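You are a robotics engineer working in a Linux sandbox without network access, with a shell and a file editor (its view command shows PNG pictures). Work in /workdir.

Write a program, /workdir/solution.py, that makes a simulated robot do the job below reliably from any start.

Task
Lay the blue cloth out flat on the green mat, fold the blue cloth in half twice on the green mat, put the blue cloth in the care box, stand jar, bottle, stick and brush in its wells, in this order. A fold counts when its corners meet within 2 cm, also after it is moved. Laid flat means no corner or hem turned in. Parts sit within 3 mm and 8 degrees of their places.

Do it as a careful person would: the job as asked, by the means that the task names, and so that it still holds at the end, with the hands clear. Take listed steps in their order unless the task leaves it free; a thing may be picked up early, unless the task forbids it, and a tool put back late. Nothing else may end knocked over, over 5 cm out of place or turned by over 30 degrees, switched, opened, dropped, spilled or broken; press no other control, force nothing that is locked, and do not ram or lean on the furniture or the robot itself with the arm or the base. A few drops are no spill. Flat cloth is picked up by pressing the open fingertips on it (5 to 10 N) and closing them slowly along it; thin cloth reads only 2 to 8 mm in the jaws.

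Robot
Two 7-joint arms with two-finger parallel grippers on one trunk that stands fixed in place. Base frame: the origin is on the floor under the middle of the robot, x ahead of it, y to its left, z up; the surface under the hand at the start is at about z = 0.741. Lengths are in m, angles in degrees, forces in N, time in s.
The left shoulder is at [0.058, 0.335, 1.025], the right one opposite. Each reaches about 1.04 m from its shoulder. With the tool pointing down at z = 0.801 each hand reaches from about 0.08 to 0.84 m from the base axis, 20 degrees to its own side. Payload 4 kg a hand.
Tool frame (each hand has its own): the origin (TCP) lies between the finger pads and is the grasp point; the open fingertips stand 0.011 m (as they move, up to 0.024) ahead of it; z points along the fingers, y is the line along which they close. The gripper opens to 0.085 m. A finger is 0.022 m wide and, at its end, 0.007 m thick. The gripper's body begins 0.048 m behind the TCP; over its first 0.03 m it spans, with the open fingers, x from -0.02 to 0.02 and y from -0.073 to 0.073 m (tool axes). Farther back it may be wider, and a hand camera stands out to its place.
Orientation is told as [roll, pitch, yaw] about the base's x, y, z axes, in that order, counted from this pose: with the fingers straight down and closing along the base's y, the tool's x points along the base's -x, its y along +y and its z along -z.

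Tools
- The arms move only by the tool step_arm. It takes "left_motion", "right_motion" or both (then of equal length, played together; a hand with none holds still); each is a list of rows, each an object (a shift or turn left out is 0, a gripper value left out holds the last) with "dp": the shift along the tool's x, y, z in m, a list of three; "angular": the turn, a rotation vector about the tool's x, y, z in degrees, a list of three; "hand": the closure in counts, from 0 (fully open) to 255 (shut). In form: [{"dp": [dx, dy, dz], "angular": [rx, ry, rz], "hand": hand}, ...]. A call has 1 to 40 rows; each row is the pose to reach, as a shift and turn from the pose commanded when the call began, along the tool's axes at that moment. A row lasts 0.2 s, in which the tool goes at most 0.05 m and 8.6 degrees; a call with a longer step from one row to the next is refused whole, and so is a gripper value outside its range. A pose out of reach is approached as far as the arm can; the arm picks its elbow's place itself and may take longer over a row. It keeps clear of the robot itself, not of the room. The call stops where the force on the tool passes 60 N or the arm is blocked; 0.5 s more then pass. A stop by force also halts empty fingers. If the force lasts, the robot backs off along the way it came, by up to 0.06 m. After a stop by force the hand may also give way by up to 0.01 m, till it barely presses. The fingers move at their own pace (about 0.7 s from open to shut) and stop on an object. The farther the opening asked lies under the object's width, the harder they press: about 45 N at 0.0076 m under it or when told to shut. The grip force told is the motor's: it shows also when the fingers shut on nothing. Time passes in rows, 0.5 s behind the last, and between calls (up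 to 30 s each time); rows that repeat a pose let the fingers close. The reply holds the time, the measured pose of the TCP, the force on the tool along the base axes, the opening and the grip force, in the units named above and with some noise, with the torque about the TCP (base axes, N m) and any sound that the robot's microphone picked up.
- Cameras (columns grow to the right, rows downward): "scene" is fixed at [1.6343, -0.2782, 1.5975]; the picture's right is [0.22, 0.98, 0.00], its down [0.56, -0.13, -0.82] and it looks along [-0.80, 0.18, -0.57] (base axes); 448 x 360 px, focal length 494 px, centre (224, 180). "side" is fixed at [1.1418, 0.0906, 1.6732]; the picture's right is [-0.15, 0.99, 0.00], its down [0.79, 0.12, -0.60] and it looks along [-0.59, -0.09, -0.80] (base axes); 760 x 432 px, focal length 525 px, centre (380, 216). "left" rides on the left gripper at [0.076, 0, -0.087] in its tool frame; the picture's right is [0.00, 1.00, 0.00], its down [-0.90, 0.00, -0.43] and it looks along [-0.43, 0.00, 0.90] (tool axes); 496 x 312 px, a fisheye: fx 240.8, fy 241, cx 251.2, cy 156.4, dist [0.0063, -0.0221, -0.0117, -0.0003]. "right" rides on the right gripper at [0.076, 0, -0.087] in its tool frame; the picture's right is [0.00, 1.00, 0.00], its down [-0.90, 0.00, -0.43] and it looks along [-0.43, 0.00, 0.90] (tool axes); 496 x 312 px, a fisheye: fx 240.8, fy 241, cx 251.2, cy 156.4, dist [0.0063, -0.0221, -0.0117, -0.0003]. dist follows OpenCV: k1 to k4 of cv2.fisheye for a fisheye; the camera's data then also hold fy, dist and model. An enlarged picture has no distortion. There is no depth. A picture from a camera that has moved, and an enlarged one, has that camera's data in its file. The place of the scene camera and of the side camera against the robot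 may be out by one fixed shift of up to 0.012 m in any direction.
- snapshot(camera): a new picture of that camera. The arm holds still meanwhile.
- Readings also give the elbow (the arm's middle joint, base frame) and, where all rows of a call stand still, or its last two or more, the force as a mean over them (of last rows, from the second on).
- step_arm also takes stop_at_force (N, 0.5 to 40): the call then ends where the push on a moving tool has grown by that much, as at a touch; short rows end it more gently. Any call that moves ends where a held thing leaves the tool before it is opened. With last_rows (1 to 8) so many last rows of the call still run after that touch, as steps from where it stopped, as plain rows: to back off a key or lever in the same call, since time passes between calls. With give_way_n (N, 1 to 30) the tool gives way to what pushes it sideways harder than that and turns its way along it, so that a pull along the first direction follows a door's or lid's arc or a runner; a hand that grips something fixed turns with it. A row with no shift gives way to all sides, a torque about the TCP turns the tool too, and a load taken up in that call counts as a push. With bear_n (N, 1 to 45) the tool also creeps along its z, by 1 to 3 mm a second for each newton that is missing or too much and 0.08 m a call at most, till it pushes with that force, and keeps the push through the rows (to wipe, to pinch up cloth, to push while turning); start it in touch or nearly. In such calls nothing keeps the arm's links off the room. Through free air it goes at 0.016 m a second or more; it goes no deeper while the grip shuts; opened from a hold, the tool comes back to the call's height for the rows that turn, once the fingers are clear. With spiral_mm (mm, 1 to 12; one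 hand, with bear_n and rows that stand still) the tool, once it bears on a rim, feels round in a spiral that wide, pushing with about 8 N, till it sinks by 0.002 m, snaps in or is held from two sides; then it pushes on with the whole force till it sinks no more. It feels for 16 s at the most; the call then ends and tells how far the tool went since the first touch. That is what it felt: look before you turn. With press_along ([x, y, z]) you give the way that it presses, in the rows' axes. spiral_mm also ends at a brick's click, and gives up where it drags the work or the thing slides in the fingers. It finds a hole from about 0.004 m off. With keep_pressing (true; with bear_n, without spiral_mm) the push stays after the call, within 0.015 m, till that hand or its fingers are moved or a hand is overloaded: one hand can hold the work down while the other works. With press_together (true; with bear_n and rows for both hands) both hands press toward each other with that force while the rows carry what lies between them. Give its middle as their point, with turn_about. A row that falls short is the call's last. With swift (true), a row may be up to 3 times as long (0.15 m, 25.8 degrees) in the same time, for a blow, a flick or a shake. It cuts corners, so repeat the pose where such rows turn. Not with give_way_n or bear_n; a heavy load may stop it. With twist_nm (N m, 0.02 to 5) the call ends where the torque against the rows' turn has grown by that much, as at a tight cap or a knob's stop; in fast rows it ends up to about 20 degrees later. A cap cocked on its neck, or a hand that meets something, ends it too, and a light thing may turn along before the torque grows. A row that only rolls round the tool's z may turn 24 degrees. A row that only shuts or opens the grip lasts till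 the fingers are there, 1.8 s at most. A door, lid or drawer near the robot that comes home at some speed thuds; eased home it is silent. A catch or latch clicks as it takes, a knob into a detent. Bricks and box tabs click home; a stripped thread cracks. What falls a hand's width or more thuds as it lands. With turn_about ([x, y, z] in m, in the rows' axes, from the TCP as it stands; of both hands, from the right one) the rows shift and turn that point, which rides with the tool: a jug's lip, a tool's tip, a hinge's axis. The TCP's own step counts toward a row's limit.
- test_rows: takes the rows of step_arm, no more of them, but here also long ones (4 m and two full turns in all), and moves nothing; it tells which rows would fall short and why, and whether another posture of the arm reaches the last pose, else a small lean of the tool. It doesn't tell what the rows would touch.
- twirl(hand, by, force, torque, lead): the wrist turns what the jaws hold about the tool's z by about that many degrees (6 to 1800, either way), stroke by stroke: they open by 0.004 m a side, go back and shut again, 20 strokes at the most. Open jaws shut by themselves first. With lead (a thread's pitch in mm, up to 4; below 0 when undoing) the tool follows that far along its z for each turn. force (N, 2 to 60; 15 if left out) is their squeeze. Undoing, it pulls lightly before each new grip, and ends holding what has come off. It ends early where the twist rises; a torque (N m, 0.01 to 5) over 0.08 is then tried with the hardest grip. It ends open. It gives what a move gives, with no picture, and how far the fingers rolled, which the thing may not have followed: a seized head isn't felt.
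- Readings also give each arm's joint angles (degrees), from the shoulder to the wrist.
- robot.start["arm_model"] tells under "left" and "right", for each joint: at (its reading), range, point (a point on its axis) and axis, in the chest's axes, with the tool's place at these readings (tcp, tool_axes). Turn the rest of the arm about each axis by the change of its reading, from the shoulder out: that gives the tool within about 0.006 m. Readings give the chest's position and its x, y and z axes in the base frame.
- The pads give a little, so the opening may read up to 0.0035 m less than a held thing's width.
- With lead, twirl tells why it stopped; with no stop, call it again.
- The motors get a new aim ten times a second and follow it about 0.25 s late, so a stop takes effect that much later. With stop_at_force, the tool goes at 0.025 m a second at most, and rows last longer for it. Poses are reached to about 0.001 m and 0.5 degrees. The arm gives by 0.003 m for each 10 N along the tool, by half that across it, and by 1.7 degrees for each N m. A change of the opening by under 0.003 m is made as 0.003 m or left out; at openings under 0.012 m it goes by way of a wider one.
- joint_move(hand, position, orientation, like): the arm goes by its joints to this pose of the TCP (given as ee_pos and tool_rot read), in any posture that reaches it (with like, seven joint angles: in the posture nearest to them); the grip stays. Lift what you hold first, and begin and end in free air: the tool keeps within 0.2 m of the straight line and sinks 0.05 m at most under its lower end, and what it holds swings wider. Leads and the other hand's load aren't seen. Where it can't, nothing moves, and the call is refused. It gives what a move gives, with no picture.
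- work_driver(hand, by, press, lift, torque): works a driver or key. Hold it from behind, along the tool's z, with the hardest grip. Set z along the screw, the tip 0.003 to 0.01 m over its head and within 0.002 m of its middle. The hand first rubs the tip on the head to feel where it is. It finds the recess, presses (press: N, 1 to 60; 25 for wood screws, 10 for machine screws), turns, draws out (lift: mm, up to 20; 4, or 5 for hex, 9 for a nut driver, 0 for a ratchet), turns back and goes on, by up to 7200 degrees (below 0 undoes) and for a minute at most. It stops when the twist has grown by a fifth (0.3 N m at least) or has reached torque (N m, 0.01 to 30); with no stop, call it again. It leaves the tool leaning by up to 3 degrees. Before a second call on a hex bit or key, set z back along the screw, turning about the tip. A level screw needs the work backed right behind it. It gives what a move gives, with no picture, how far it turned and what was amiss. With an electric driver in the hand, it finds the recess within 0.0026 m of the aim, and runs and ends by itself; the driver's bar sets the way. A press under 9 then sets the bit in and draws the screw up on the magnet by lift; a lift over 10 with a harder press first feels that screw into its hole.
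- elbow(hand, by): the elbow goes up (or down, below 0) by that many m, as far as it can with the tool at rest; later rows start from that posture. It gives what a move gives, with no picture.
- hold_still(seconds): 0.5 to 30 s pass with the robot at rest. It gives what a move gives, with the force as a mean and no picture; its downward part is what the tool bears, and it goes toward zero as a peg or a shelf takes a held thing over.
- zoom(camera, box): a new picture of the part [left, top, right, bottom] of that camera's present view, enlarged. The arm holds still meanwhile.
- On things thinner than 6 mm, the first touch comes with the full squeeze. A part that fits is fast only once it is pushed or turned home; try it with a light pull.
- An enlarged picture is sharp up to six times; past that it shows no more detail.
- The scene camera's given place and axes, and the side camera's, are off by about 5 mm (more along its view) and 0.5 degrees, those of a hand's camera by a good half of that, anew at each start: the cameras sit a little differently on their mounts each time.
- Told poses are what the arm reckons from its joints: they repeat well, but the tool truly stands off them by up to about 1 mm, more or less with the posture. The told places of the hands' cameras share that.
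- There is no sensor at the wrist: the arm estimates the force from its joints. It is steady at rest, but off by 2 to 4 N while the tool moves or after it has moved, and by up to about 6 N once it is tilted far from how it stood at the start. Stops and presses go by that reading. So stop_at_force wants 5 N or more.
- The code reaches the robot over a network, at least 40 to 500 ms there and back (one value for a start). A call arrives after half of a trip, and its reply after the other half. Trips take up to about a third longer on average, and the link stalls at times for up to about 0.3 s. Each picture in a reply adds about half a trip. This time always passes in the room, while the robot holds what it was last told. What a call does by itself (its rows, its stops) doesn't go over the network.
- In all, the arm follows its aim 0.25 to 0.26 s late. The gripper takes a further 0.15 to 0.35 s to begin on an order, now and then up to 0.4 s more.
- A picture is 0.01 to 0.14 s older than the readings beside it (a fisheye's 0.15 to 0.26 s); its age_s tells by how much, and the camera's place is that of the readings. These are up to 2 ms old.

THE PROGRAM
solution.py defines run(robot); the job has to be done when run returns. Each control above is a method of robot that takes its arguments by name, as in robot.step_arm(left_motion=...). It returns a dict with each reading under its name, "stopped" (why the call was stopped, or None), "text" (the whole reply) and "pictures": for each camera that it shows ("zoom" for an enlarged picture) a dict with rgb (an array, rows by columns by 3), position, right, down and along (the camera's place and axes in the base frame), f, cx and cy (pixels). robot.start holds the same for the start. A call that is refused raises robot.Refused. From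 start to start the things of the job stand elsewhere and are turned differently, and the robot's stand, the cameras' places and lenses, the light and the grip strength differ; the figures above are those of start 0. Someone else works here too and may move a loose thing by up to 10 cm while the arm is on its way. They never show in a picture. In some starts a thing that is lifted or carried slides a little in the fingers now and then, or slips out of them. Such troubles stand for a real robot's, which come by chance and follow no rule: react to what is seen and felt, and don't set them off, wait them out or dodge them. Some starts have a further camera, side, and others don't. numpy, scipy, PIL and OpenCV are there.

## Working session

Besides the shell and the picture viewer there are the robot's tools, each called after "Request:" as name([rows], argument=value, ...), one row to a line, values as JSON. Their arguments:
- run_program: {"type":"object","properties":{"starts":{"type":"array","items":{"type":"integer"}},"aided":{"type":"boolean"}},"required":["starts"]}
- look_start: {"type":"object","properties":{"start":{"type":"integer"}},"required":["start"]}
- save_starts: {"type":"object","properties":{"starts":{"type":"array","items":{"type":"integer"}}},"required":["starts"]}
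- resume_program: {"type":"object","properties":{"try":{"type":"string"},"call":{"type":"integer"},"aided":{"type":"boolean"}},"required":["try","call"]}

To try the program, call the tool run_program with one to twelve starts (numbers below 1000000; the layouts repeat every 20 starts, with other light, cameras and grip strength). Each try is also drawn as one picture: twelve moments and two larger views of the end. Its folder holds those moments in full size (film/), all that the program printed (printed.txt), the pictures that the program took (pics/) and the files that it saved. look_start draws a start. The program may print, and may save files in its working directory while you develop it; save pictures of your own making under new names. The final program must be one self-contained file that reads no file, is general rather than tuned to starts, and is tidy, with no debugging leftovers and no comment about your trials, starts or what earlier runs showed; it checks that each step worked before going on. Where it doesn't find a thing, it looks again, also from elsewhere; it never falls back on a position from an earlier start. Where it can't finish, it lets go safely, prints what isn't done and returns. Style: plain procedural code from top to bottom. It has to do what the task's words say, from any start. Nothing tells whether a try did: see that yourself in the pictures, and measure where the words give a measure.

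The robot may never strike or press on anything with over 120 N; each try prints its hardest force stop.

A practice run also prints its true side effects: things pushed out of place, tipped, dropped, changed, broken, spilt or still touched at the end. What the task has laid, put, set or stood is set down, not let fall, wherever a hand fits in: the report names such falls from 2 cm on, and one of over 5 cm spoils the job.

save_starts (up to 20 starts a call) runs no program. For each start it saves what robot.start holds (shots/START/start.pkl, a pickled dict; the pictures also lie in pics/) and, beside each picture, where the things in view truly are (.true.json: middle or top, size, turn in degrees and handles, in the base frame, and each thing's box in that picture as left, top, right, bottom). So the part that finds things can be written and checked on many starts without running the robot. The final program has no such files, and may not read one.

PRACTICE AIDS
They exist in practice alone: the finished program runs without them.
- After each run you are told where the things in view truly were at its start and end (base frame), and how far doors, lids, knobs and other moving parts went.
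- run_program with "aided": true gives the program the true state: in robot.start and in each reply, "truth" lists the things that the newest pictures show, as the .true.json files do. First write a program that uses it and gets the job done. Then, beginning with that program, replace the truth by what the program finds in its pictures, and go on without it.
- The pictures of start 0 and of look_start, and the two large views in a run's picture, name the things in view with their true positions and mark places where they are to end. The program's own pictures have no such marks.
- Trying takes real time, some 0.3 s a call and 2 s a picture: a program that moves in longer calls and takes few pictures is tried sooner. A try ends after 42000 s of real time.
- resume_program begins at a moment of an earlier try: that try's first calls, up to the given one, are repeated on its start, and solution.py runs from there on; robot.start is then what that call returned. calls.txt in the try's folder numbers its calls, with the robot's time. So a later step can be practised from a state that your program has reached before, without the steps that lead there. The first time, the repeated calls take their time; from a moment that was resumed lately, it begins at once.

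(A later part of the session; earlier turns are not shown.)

View /workdir/tmp/t.png

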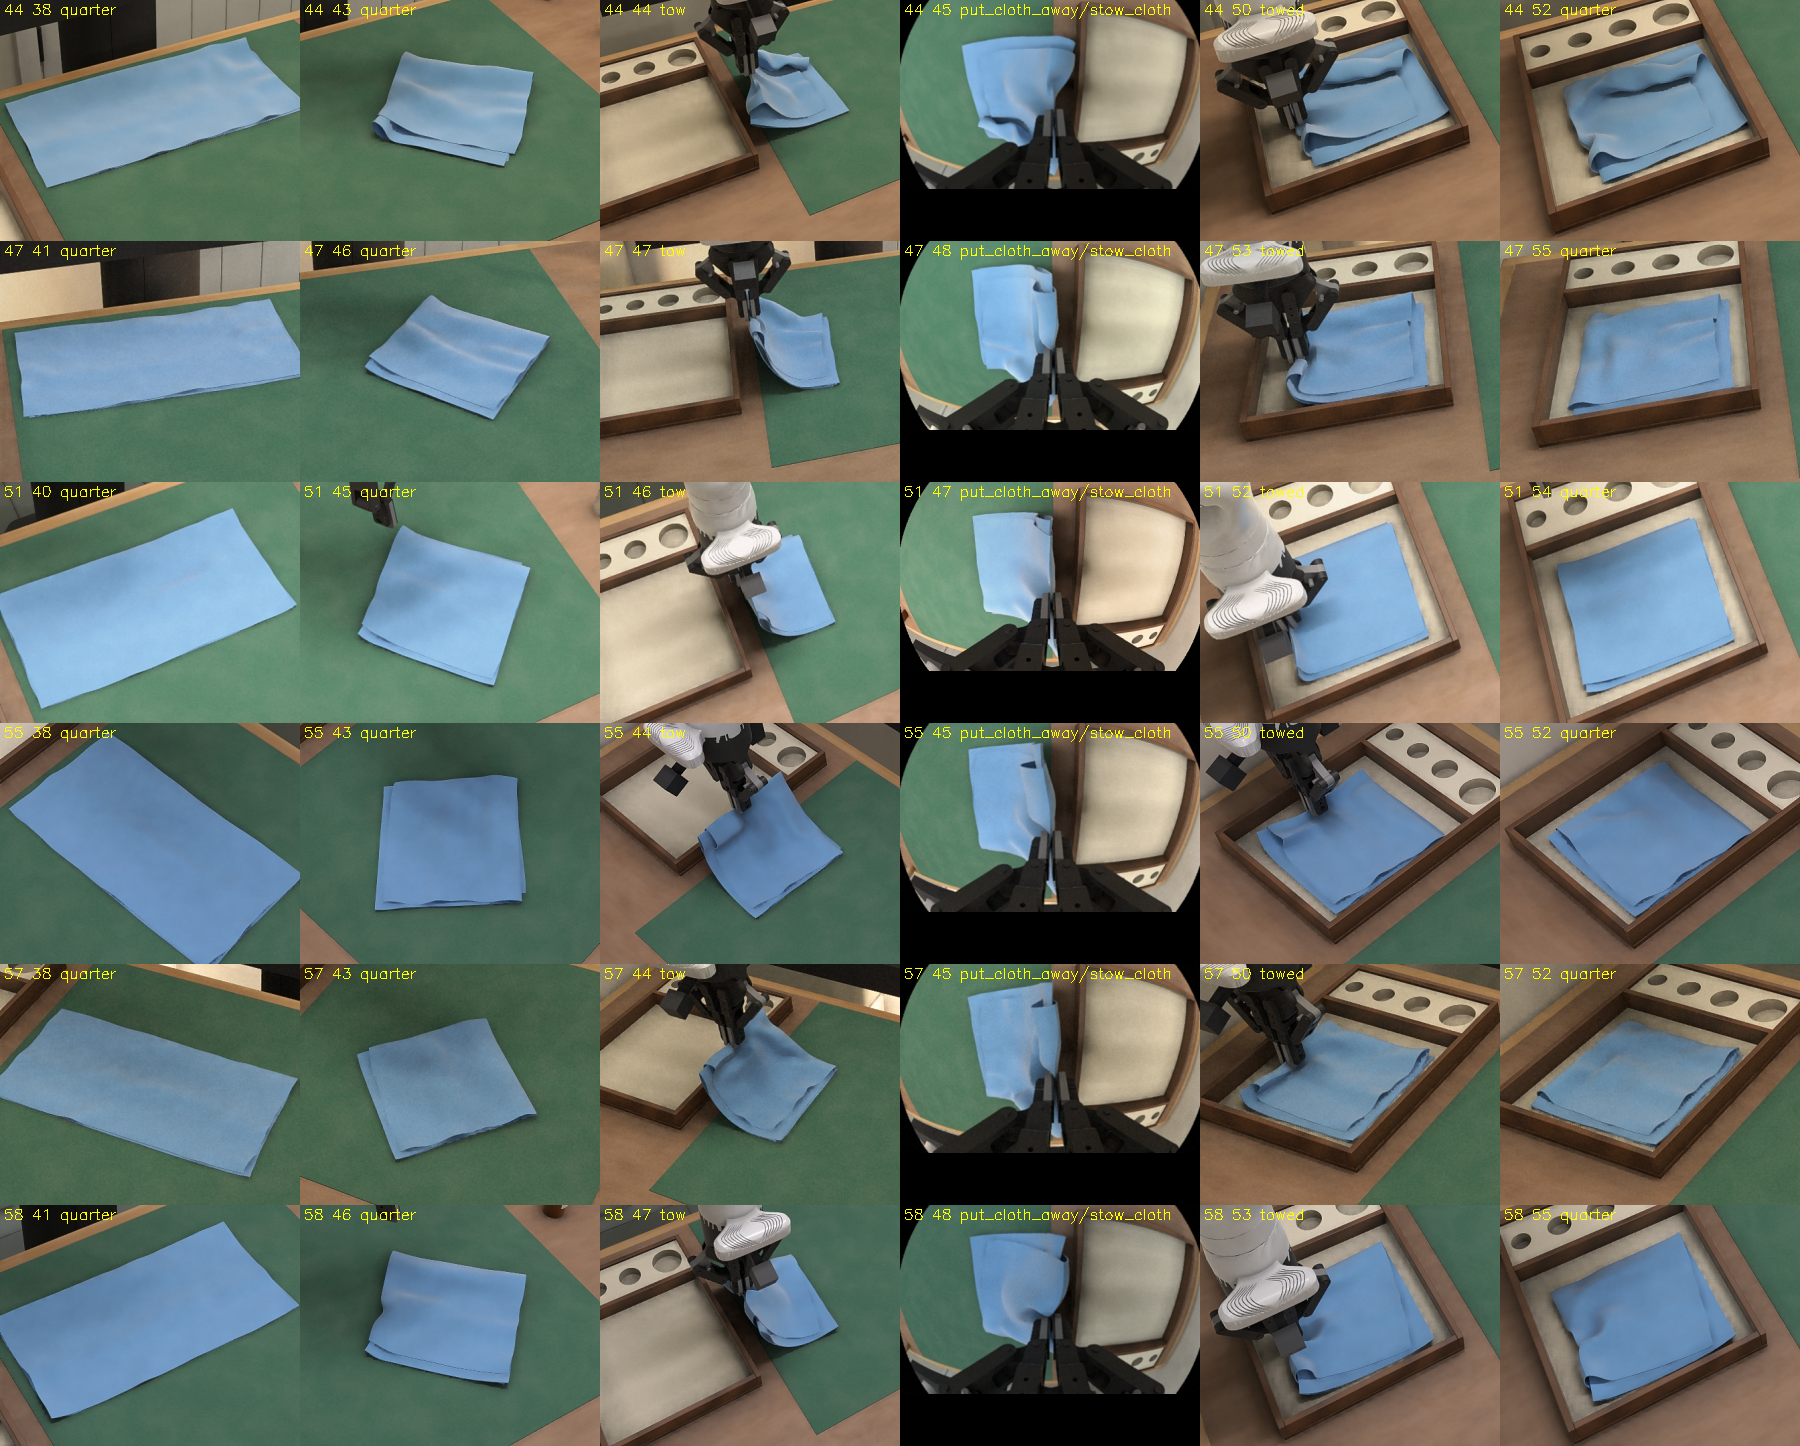

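```bash
cd /workdir; cat > tmp/w7.py <<'EOF'
# corner offsets (relative to corner 3) step by step, in the quarter's own frame: RUN START T0 T1
import sys,re,ast,numpy as np
n,s,t0,t1=sys.argv[1:5]; a=np.radians(float(sys.argv[5]) if len(sys.argv)>5 else -45); R=np.array([[np.cos(a),np.sin(a)],[-np.sin(a),np.cos(a)]]); C0=None
for l in open(f'/workdir/runs/{int(n):03d}_start{s}/steps.txt'):
    w=l.split(); m=re.search(r'(\[\[.*\]\])\s*$',l)
    if float(t0)<=float(w[1])<=float(t1) and m and w[2]=='step_arm':
        C=np.array(ast.literal_eval(m.group(1)))[:,:2]*1000; C0=C if C0 is None else C0
        r=re.search(r'R\[(.*?)\] (\S+)',l); print(w[0],w[1],w[3][-22:],'z',r.group(1).split()[-1],r.group(2),np.round((C-C0)@R.T).astype(int).tolist())
EOF
python3 tmp/w7.py 43 44 255 272; python3 tmp/w7.py 43 58 249 262; python3 tmp/w7.py 43 51 282 296;  echo; python3 tmp/w7.py 43 58 196 240 0; python3 tmp/w7.py 43 51 222 268 0; grep -hE "followed|under|level" runs/043_start{44,47,58,51,55,59}/notes.txt | cut -c1-120
```

```text
131 255.9 oth_away/look_at_cloth z 0.9225 0.0851 [[0, 0], [0, 0], [0, 0], [0, 0]]
134 259.6 nip/land z 0.8089 0.0403 [[0, 0], [0, 0], [0, 0], [0, 0]]
135 261.3 nip/land z 0.7674 0.0403 [[-1, 1], [0, 0], [0, 0], [-1, 1]]
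136 262.8 press/bear z 0.7665 0.0409 [[-1, 1], [0, 0], [0, 0], [-1, 1]]
137 266.0 knead/bear z 0.7661 0.0017 [[0, 10], [4, -15], [1, 6], [-1, 9]]
138 271.3 _cloth_away/stow_cloth z 0.8417 0.0017 [[61, -110], [92, -150], [67, -120], [62, -116]]
142 249.2 oth_away/look_at_cloth z 0.9218 0.0851 [[0, 0], [0, 0], [0, 0], [0, 0]]
145 252.0 nip/land z 0.8063 0.04 [[0, 0], [0, 0], [0, 0], [0, 0]]
146 253.2 nip/land z 0.7669 0.04 [[0, 0], [0, 0], [0, 0], [0, 0]]
147 254.5 press/bear z 0.7666 0.0403 [[0, 0], [0, 0], [0, 0], [0, 0]]
148 256.7 knead/bear z 0.7708 0.004 [[-1, 2], [3, -10], [0, 1], [0, 1]]
149 261.6 _cloth_away/stow_cloth z 0.8404 0.0029 [[59, -149], [86, -172], [62, -153], [62, -151]]
146 282.0 oth_away/look_at_cloth z 0.921 0.0851 [[0, 0], [0, 0], [0, 0], [0, 0]]
149 285.4 nip/land z 0.8049 0.04 [[0, 0], [0, 0], [0, 0], [0, 0]]
150 286.8 nip/land z 0.7675 0.04 [[0, 0], [0, 0], [0, 0], [0, 0]]
151 288.2 press/bear z 0.7665 0.0405 [[0, 0], [0, 0], [0, 0], [0, 0]]
152 290.6 knead/bear z 0.7664 0.0035 [[-1, 4], [-1, 4], [1, 1], [-1, 3]]
153 295.6 _cloth_away/stow_cloth z 0.8399 0.0029 [[54, -153], [58, -156], [62, -158], [58, -157]]

119 200.6 take_hems/land z 0.9625 0.04 [[0, 0], [0, 0], [0, 0], [0, 0]]
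120 203.4 take_hems/land z 0.8055 0.04 [[0, 0], [0, 0], [0, 0], [0, 0]]
121 204.7 take_hems/land z 0.7672 0.04 [[0, 0], [0, 0], [0, 0], [0, 0]]
122 205.9 press/bear z 0.7655 0.0403 [[0, 0], [0, 0], [0, 0], [0, 0]]
123 207.6 take_hems/bear z 0.7657 0.04 [[0, 0], [-2, -4], [-2, 4], [-1, 1]]
124 209.5 lift_double/take_hems z 0.8098 0.04 [[0, 0], [-2, -4], [-2, 4], [-1, 1]]
126 210.8 take_hems/land z 0.8089 0.04 [[0, 0], [-2, -4], [-2, 4], [-1, 1]]
127 212.0 take_hems/land z 0.7691 0.04 [[0, 0], [-2, -4], [-2, 4], [-1, 1]]
128 213.2 press/bear z 0.7663 0.04 [[0, 0], [-2, -4], [-2, 4], [-1, 1]]
130 220.5 knead/bear z 0.768 0.0029 [[14, -17], [6, -14], [14, 17], [16, 19]]
131 222.1 lift_double/take_hems z 0.7877 0.0024 [[17, -22], [9, -19], [14, 18], [16, 20]]
133 223.4 lift_double/take_hems z 0.7702 0.0024 [[17, -22], [9, -18], [14, 18], [16, 19]]
134 224.7 press/bear z 0.7707 0.0024 [[17, -22], [9, -18], [14, 18], [16, 19]]
135 231.7 knead/bear z 0.7706 0.0024 [[5, -18], [-4, -14], [2, 16], [5, 17]]
136 232.7 lift_double/lift z 0.7706 0.0024 [[4, -18], [-4, -15], [2, 16], [5, 17]]
137 235.4 fold_twice/carry z 0.9365 0.0024 [[8, -154], [-10, -151], [-3, 151], [4, 146]]
138 239.1 fold_twice/swing z 0.9201 0.0024 [[198, -28], [183, -12], [176, 290], [182, 279]]
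123 226.8 take_hems/land z 0.9619 0.04 [[0, 0], [0, 0], [0, 0], [0, 0]]
124 229.8 take_hems/land z 0.806 0.04 [[0, 0], [0, 0], [0, 0], [0, 0]]
125 231.4 take_hems/land z 0.767 0.04 [[0, 0], [0, 0], [0, 0], [0, 0]]
126 232.8 press/bear z 0.7655 0.0405 [[0, 0], [0, 0], [0, 0], [0, 0]]
127 234.5 take_hems/bear z 0.7656 0.0405 [[1, 0], [0, -6], [-2, 2], [0, 0]]
128 236.6 lift_double/take_hems z 0.809 0.04 [[1, 0], [0, -6], [-2, 2], [0, 0]]
130 238.3 take_hems/land z 0.8079 0.04 [[1, 0], [0, -6], [-2, 2], [0, 0]]
131 239.7 take_hems/land z 0.7693 0.04 [[1, 0], [0, -6], [-2, 2], [0, 0]]
132 241.1 press/bear z 0.7663 0.0405 [[1, 0], [0, -6], [-2, 2], [0, 0]]
134 249.6 knead/bear z 0.7677 0.0033 [[15, -16], [10, -16], [13, 17], [16, 21]]
135 251.4 lift_double/take_hems z 0.7881 0.0029 [[15, -18], [10, -18], [14, 19], [16, 22]]
137 253.0 lift_double/take_hems z 0.7702 0.0029 [[15, -18], [10, -18], [14, 18], [16, 22]]
138 254.4 press/bear z 0.7703 0.0029 [[15, -18], [10, -18], [14, 18], [16, 22]]
139 262.6 knead/bear z 0.7703 0.0029 [[1, -17], [-5, -16], [-1, 14], [3, 18]]
140 263.8 lift_double/lift z 0.7702 0.0029 [[1, -17], [-5, -16], [-2, 15], [2, 18]]
141 266.6 fold_twice/carry z 0.9353 0.0029 [[6, -142], [-8, -142], [-8, 157], [1, 160]]
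213.6 followed 0.003
229.0 under [-19.6998, 0.306] True 0.0017
244.8 level [[0, -143, -16], [-18, -145, -8], [-13, -145, -2], [-1, -153, 12]]
268.1 followed 0.003
282.2 under [-19.3988, 0.2374] True 0.0051
300.3 level [[4, -138, -4], [-11, -149, -6], [-5, -147, 0], [-5, -144, 6]]
209.5 followed 0.004
222.1 under [-19.7992, -0.2057] -0.022 0.0024
239.1 level [[0, -144, -10], [-18, -145, -13], [-10, -142, 5], [-4, -149, 3]]
236.6 followed 0.003
251.4 under [-19.4995, 0.1361] True 0.0029
270.3 level [[-6, -141, -15], [-15, -144, -18], [-9, -144, -6], [0, -146, -2]]
222.2 followed 0.001
237.9 under [-19.3988, 0.2374] True 0.0042
258.1 level [[1, -138, -16], [-10, -147, -12], [-6, -147, -4], [3, -145, 2]]
323.3 followed 0.001
337.7 under [-15.4001, -0.0743] True 0.005
351.4 level [[-2, -139, -9], [-8, -145, -8], [-9, -148, -3], [-4, -145, -1]]
```

```bash
cd /workdir && wc -l src/*.py && cat src/h_box.py
```

```text
  387 src/a_base.py
   93 src/b_survey.py
  158 src/c_outline.py
  185 src/d_handle.py
  157 src/e_spread.py
  166 src/f_fold.py
  165 src/g_discs.py
   91 src/h_box.py
  250 src/i_things.py
   86 src/j_run.py
 1738 total

# ---------------------------------------------------------------- the box

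def look_round(hint, attempt):
    """Picture of a part of the table, and its middle: first the one round the hint, then others, then all askew."""
    patches = [state['mat'] + [ahead, aside] for ahead in (-0.06, 0.2) for aside in (-0.33, 0, 0.33)]
    patch = sorted(patches, key=lambda place: norm(place - hint))[attempt % len(patches)]
    hand, other = HANDS if patch[1] > state['mat'][1] - 0.1 else HANDS[::-1]
    heading = bearing(hand, patch) + SIGN[hand] * 50 * (attempt // len(patches))
    travel({hand: look_pose(hand, above(patch), 0.42, heading), other: rest_pose(other)}, {hand: FULL}, settle=1)
    return close_up(hand, above(patch), 0.27), patch


def note_wells(pic, centre, half):
    """Take down where the picture shows the wells, if it shows their whole row."""
    wells = {name: find_well(pic, name, centre, half) for name in WELLS}
    if any(place is None for place in wells.values()):
        return False
    gaps = np.diff(list(wells.values()), axis=0)
    if np.abs(norm(gaps) - 0.05).max() > 0.015 or norm(gaps.sum(0)) < 0.99 * norm(gaps).sum():
        return False
    state['wells'] = wells
    return True


def compartment():
    """The middle of the cloth's compartment, and the direction in which it lies from the wells."""
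    first, last = state['wells']['jar'], state['wells']['brush']
    row = along(first - last)
    return (first + last) / 2 + 0.006 * row - 0.14 * square_to(row), -square_to(row)


def ground(place):
    """Height of what a thing would rest on at this place: the table, the wells' block or the stowed cloth."""
    middle, out = compartment()
    ahead, aside = (place - middle) @ out, (place - middle) @ square_to(out)
    if abs(aside) > 0.107 or not -0.18 < ahead < 0.107:
        return 0.0
    return WELL_TOP if ahead < -0.103 else BOX_FLOOR + 0.008


def refine_mount(views):
    """Correct the right camera's mount and the table's height till the wells of all these views coincide."""
    seen = []
    for pic in views:
        for k, (name, place) in enumerate(state['wells'].items()):
            place = find_well(pic, name, place, 0.03)
            if place is not None:
                place = centred(pic, place, WELLS[name], WELL_TOP)
                seen.append((pic, k, WELLS[name], rim_rays(pic, place, WELLS[name], WELL_TOP)))
    if len(seen) < 9:
        return False
    spread = np.r_[[0.002] * 3, [0.004] * 3, 0.002, 0.0003]

    def misfit(x):
        parts = [x[:8] / spread]
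        for pic, k, radius, rays in seen:
            rays = Rotation.from_rotvec(pic['axes'] @ x[3:6]).apply(rays)
            points = fall_on(pic['position'] + pic['axes'] @ x[:3], rays, state['table'] + WELL_TOP + x[6])
            parts.append(0.4 * np.arcsinh((norm(points - x[8 + 2 * k:10 + 2 * k]) - radius - x[7]) / 0.0002))
        return np.concatenate(parts)

    x = least_squares(misfit, np.r_[np.zeros(8), np.ravel(list(state['wells'].values()))], x_scale=0.001).x
    peek('say', 'refined', len(seen), x[:8], float(np.median(np.abs(misfit(x)))), x[8:] - np.tile(state['mat'], 4))
    state['mount'][RIGHT] = state['mount'][RIGHT] + x[:6]
    state['table'] += x[6]
    state['wells'] = dict(zip(WELLS, x[8:].reshape(-1, 2)))
    return True


def survey_box():
    """Find the box and look at its wells from three sides."""
    for attempt in range(12):
        if note_wells(*look_round(state['mat'] - [0, 0.3], attempt), 0.25):
            middle, views = state['wells']['bottle'], []
            for heading in (90, 10, -70):
                travel({RIGHT: reaching(RIGHT, above(middle, 0.085), heading)}, grip={RIGHT: FULL}, settle=2, height=0.085)
                views.append(close_up(RIGHT, above(middle, WELL_TOP), 0.3))
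            if any(note_wells(pic, middle, 0.2) for pic in views) and refine_mount(views):
                return
    raise Trouble('the box was not found')


def check_box():
    """Look whether the wells are still where they were, and survey the box anew if not."""
    known = state['wells']
    if note_wells(*look_round(known['bottle'], 0), 0.25) and all(
            norm(state['wells'][name] - known[name]) < 0.008 for name in WELLS):
        state['wells'] = known
    else:
        survey_box()
```

```bash
cd /workdir && cat src/f_fold.py && cat src/j_run.py
```

```text
# ---------------------------------------------------------------- folding

def facing(cloth, way=0):
    """The cloth's corners as seen along this way: near right, far right, far left, near left."""
    corners = quadrangle(cloth)
    return np.roll(corners, -np.argmin(corners @ unit(way + 45)), 0)


def slip_off(way, depth):
    """Open the leaning fingers a little and draw them off the crease."""
    set_grip(HANDS, 0.022)
    move({hand: [reaching(hand, pose(hand)[:3] + [*back * way, rise], pose(hand)[3], pose(hand)[4:] * share)
                 for back, rise, share in ((depth + 0.015, 0.02, 1), (depth + 0.02, 0.08, 0.5))] for hand in HANDS}, speed=0.1)


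def fold_once(cloth):
    """Lift the flat cloth by its middle line and lay it down double."""
    corners = facing(cloth)
    ends = {LEFT: corners[2:].mean(0), RIGHT: corners[:2].mean(0)}
    line = angle(ends[LEFT] - ends[RIGHT])
    if not pinch({hand: touch_pose(hand, ends[hand] - SIGN[hand] * 0.017 * unit(line),
                                   line - 90 + 90 * SIGN[hand]) for hand in HANDS}):
        return False
    state['shear'] = np.clip(0.65 * (corners[0] - corners[1] + corners[3] - corners[2]) @ unit(line), -0.015, 0.015)
    peek('say', 'shear', state['shear'])
    hold = grasp()
    half = np.mean([norm(corners[1] - corners[0]), norm(corners[2] - corners[3])]) / 2
    spot = on_mat([0.5, -0.15], [0.115, 0.04])
    foot, length = spot + [half / 2, 0], half - PINCH / 2
    state['cloth'] = spot
    if not (carry(hold, (hold['middle'], length + 0.03, 0)) and swing(hold, foot + [0.03, 0], length + 0.025, 90)
            and lay(hold, foot, unit(180), length, 0.015, lean=32)):
        return False
    slip_off(unit(180), 0.02)
    return True


def hem_below(hem, out, asides):
    """Where the right hand sees the cloth end on the table, on lines so far beside this point of a hem.

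    None if it sees bare mat up to its fingers.
    """
    offsets = np.linspace(-0.035, 0.035, 71)
    strip = hem + offsets[:, None, None] * out + np.array(asides)[:, None] * square_to(out)
    peek('tag', 'under')
    rows = blue(plan(close_up(RIGHT, above(hem), 0.06), strip)).mean(1) > 0.7
    return hem + offsets[rows].max() * out if rows.sum() > 3 else None


def take_hems(crease, hem, line):
    """Pinch both hems of the doubled cloth with the right hand; tells whether it has them.

    A plain pinch takes the upper layer alone. So that is first slid back a little, and sideways by as much as it
    lies askew, while the left hand pins the crease. The fingers then come down aslant, with only their outer edges
    on the bared strip of the lower layer.
    """
    out = unit(line)
    pin = {LEFT: touch_pose(LEFT, crease + 0.018 * out, line, lean=28)}
    for attempt in range(4):
        if not land({**pin, RIGHT: touch_pose(RIGHT, hem - (PAD + 0.002) * out, line)}, PINCH):
            break
        pin, start, back = {}, pose(RIGHT), 0.015 + 0.002 * attempt
        slide, state['shear'] = state['shear'] * square_to(out) - back * out, 0
        bear({LEFT: [pose(LEFT)] * 5, RIGHT: [shifted(start, *(share * slide)) for share in (0.3, 0.7, 1, 1, 1)]}, None, 5)
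        go(RIGHT, raised(RIGHT, pose(RIGHT), 0.02), reaching(RIGHT, above(hem - 0.015 * out, 0.05), line, -15 * out),
           speed=0.1, settle=2)
        seen = hem_below(hem, out, [-0.027, -0.022, 0.022, 0.027])
        if seen is None:
            break
        hem, followed = seen, (hem - seen) @ out
        peek('say', 'followed', followed)
        if followed > back - 0.008:
            continue
        if not land({RIGHT: touch_pose(RIGHT, hem - (PAD - 0.001) * out, line, lean=-20)}, PINCH):
            break
        peek('heel', above(hem), 0.05, RIGHT)
        gather([RIGHT])
        low = pose(RIGHT)
        go(RIGHT, shifted(low, *(-0.002 * out), 0.025), speed=0.1, settle=2)
        seen = hem_below(hem, out, [-0.006, 0, 0.006])
        peek('say', 'under', low[4:], seen is None or (seen - hem) @ out, reading(RIGHT, 'grip_width'))
        go(RIGHT, shifted(low, 0, 0, 0.002), speed=0.1)
        if holding(RIGHT) and (seen is None or (hem - seen) @ out > 0.016):
            return True
        press([RIGHT], 5)
        knead(np.linspace(0.013, PINCH + 0.01, 7), {RIGHT: np.zeros((7, 2))}, 5)
    return False


def lift_double(cloth):
    """Take the doubled cloth by the middle of its hems and of its crease; gives the hold, or None."""
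    corners = facing(cloth)
    crease, hem = corners[[0, 3]].mean(0), corners[1:3].mean(0)
    line = angle(corners[2] - corners[1] + corners[3] - corners[0]) - 90
    if not take_hems(crease, hem, line):
        return None
    press([LEFT])
    gather([LEFT])
    lift([LEFT], 0.02)
    for inset in (0.015, 0.022):
        if not holding(LEFT):
            pinch({LEFT: touch_pose(LEFT, crease + inset * unit(line), line, lean=25)})
    peek('say', 'double', reading(LEFT, 'grip_width'), reading(RIGHT, 'grip_width'))
    return grasp(keep_lean=True) if held(HANDS) else None


def fold_twice(cloth):
    """Lift the doubled cloth by both ends of its short middle line and lay it down in four layers."""
    corners = facing(cloth)
    hold = lift_double(cloth)
    if hold is None:
        return False
    half = np.mean([norm(corners[2] - corners[1]), norm(corners[3] - corners[0])]) / 2
    spot, way, drag = on_mat([0.6, 0], [0.045, 0.04]), unit(225), 0.045
    foot, length = spot - (half / 2 + drag) * way, half - PINCH / 2
    state['cloth'] = spot
    if not (carry(hold, (hold['middle'], length + 0.035, 0), speed=0.1)
            and swing(hold, foot - 0.02 * way, length + 0.02, 135)):
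        return False
    peek('say', 'level', hang_truth(hold))
    if not lay(hold, foot, way, length, 0.018, lean=32, drag=drag):
        return False
    slip_off(way, 0.04)
    return True


def tow(start, heading, goal, way, trail):
    """Places and headings of a hand that tows a thing, trailing by so much, round a smooth bend to the goal."""
    first, last = start - trail * heading, goal - trail * way
    pull = 0.4 * norm(last - first)
    t = np.linspace(0, 1, 12)[:, None]
    a, b = first + pull * heading, last - pull * way
    track = (1 - t) ** 3 * first + 3 * t * (1 - t) * ((1 - t) * a + t * b) + t ** 3 * last
    tangents = (1 - t) ** 2 * (a - first) + 2 * t * (1 - t) * (b - a) + t ** 2 * (last - b)
    return track + trail * tangents / norm(tangents)[:, None], angle(tangents.T)


def stow_cloth(cloth, attempt):
    """Take the folded cloth by the middle of its last crease and draw it over the box's side into its compartment."""
    corners = facing(cloth, 45)
    crease = corners[[0, 3]].mean(0)
    inward = along(corners[1:3].mean(0) - crease)
    if not nip(RIGHT, crease, inward, angle(inward) - 90, 7 + 3 * (attempt % 3)):
        return False
    middle, out = compartment()
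    way = -square_to(out)
    places, headings = tow(pose(RIGHT)[:2], -inward, middle - 0.135 * way, way, 0.09)
    heights = np.interp(np.linspace(0, 1, len(places)), [0, 0.2, 0.6, 1], [0.008, 0.04, 0.045, 0.08])
    go(RIGHT, *[reaching(RIGHT, above(place, height), heading + 90)
                for place, height, heading in zip(places, heights, headings)], speed=0.07, spin=25)
    peek('tow', above(pose(RIGHT)), 0.18)
    if not holding(RIGHT):
        return False
    raise_elbows([RIGHT])
    note_wells(snapshot(RIGHT), middle - 0.14 * out, 0.2)
    middle, out = compartment()
    way = -square_to(out)
    profile = ((-0.11, 0.08), (-0.04, 0.08), (0.025, 0.05), (0.056, 0.02), (0.064, BOX_FLOOR + 0.005))
    go(RIGHT, *[reaching(RIGHT, above(middle + ahead * way, height), angle(out)) for ahead, height in profile], speed=0.06)
    peek('towed', above(middle), 0.15)
    widths = np.r_[np.linspace(0.013, 0.024, 3), 0.024, 0.024]
    step({RIGHT: [shifted(pose(RIGHT), *(0.3 * w * way)) for w in np.r_[0, widths[:-1]]]}, {RIGHT: widths})
    lift([RIGHT], 0.08)
    state['cloth'] = middle
    return True

# ---------------------------------------------------------------- the job

def folded(cloth, times):
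    """Whether the outline is that of the cloth folded so many times."""
    if times == 0:
        return lies_flat(cloth, 0.021)
    corners = facing(cloth)
    sides = norm(corners - np.roll(corners, 1, 0)) - HEM / 2 * np.array([2, 1, 2, 1] if times == 1 else [1] * 4)
    return -0.02 < sides.min() and sides.max() < 0.02 and missing(cloth).max() < 0.015


def lies_stowed(cloth):
    """Whether the folded cloth lies within the walls of its compartment."""
    middle, out = compartment()
    return folded(cloth, 2) and np.abs((cloth['outline'] - middle) @ np.array([out, square_to(out)]).T).max() < 0.106


def fetch_back(cloth):
    """Pinch up a cloth that lies badly in or on the box and bring it back to the mat."""
    for attempt in range(3):
        middle, out = compartment()
        if cloth['outline'][:, 1].min() > middle[1] + 0.11:
            return
        place = well_inside(cloth, middle if ground(cloth['middle']) else cloth['middle'], 0.03 + 0.01 * attempt)
        q = touch_pose(RIGHT, place, angle(out))
        if q is not None and pinch({RIGHT: shifted(q, 0, 0, ground(place))}):
            go(RIGHT, reaching(RIGHT, above(place, 0.36), angle(out)), speed=0.1)
        let_go()
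        cloth = look_at_cloth()


def put_cloth_away():
    """Lay the cloth flat, fold it twice and stow it; begin again where a step has spoilt it."""
    cloth, folds, attempt = spread_cloth(), 0, 0
    while attempt < 8:
        if folds == 0:
            fold_once(cloth)
        elif folds == 1:
            fold_twice(cloth)
        else:
            stow_cloth(cloth, attempt)
        let_go()
        cloth = look_at_cloth(radius=(0.21, 0.15, 0.16)[folds])
        peek('cloth', cloth); peek('quarter', above(state['cloth']), 0.14); peek('say', 'FOLDS', folds, cloth_truth())
        if folds == 2 and lies_stowed(cloth):
            return
        attempt += 1
        if folds < 2 and folded(cloth, folds + 1):
            folds, attempt = folds + 1, 0
        elif not folded(cloth, folds) or np.abs(cloth['outline'] - state['mat']).max() > state['mat size']:
            fetch_back(cloth)
            cloth, folds, attempt = spread_cloth(), 0, 0
    raise Trouble('the cloth could not be folded and stowed')


def withdraw():
    """Set down what the hands hold and take them clear of the work."""
    for hand in HANDS:
        if any(has(hand, name) for name in THINGS) and reading(hand, 'grip_force') > 5:
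            go(hand, shifted(pose(hand), 0, 0, state['table'] - pose(hand)[2]), speed=0.025, stop_at_force=6)
            set_grip([hand], reading(hand, 'grip_width') + 0.012)
            lift([hand], 0.08)
    let_go()
    travel({hand: rest_pose(hand) for hand in HANDS}, grip={hand: FULL for hand in HANDS})


def run(robot):
    begin(robot)
    to_do = ['blue cloth', *THINGS]
    try:
        survey_mat()
        survey_box()
        find_cloth()
        put_cloth_away()
        to_do.remove('blue cloth')
        check_box()
        for name in THINGS:
            stand_in_well(name)
            to_do.remove(name)
    except (Trouble, robot.Refused) as trouble:
        print(f'Stopped: {trouble}. Not in the box: {", ".join(to_do)}.')
    try:
        withdraw()
    except robot.Refused as refusal:
        print(f'The hands could not be taken clear: {refusal}')
```

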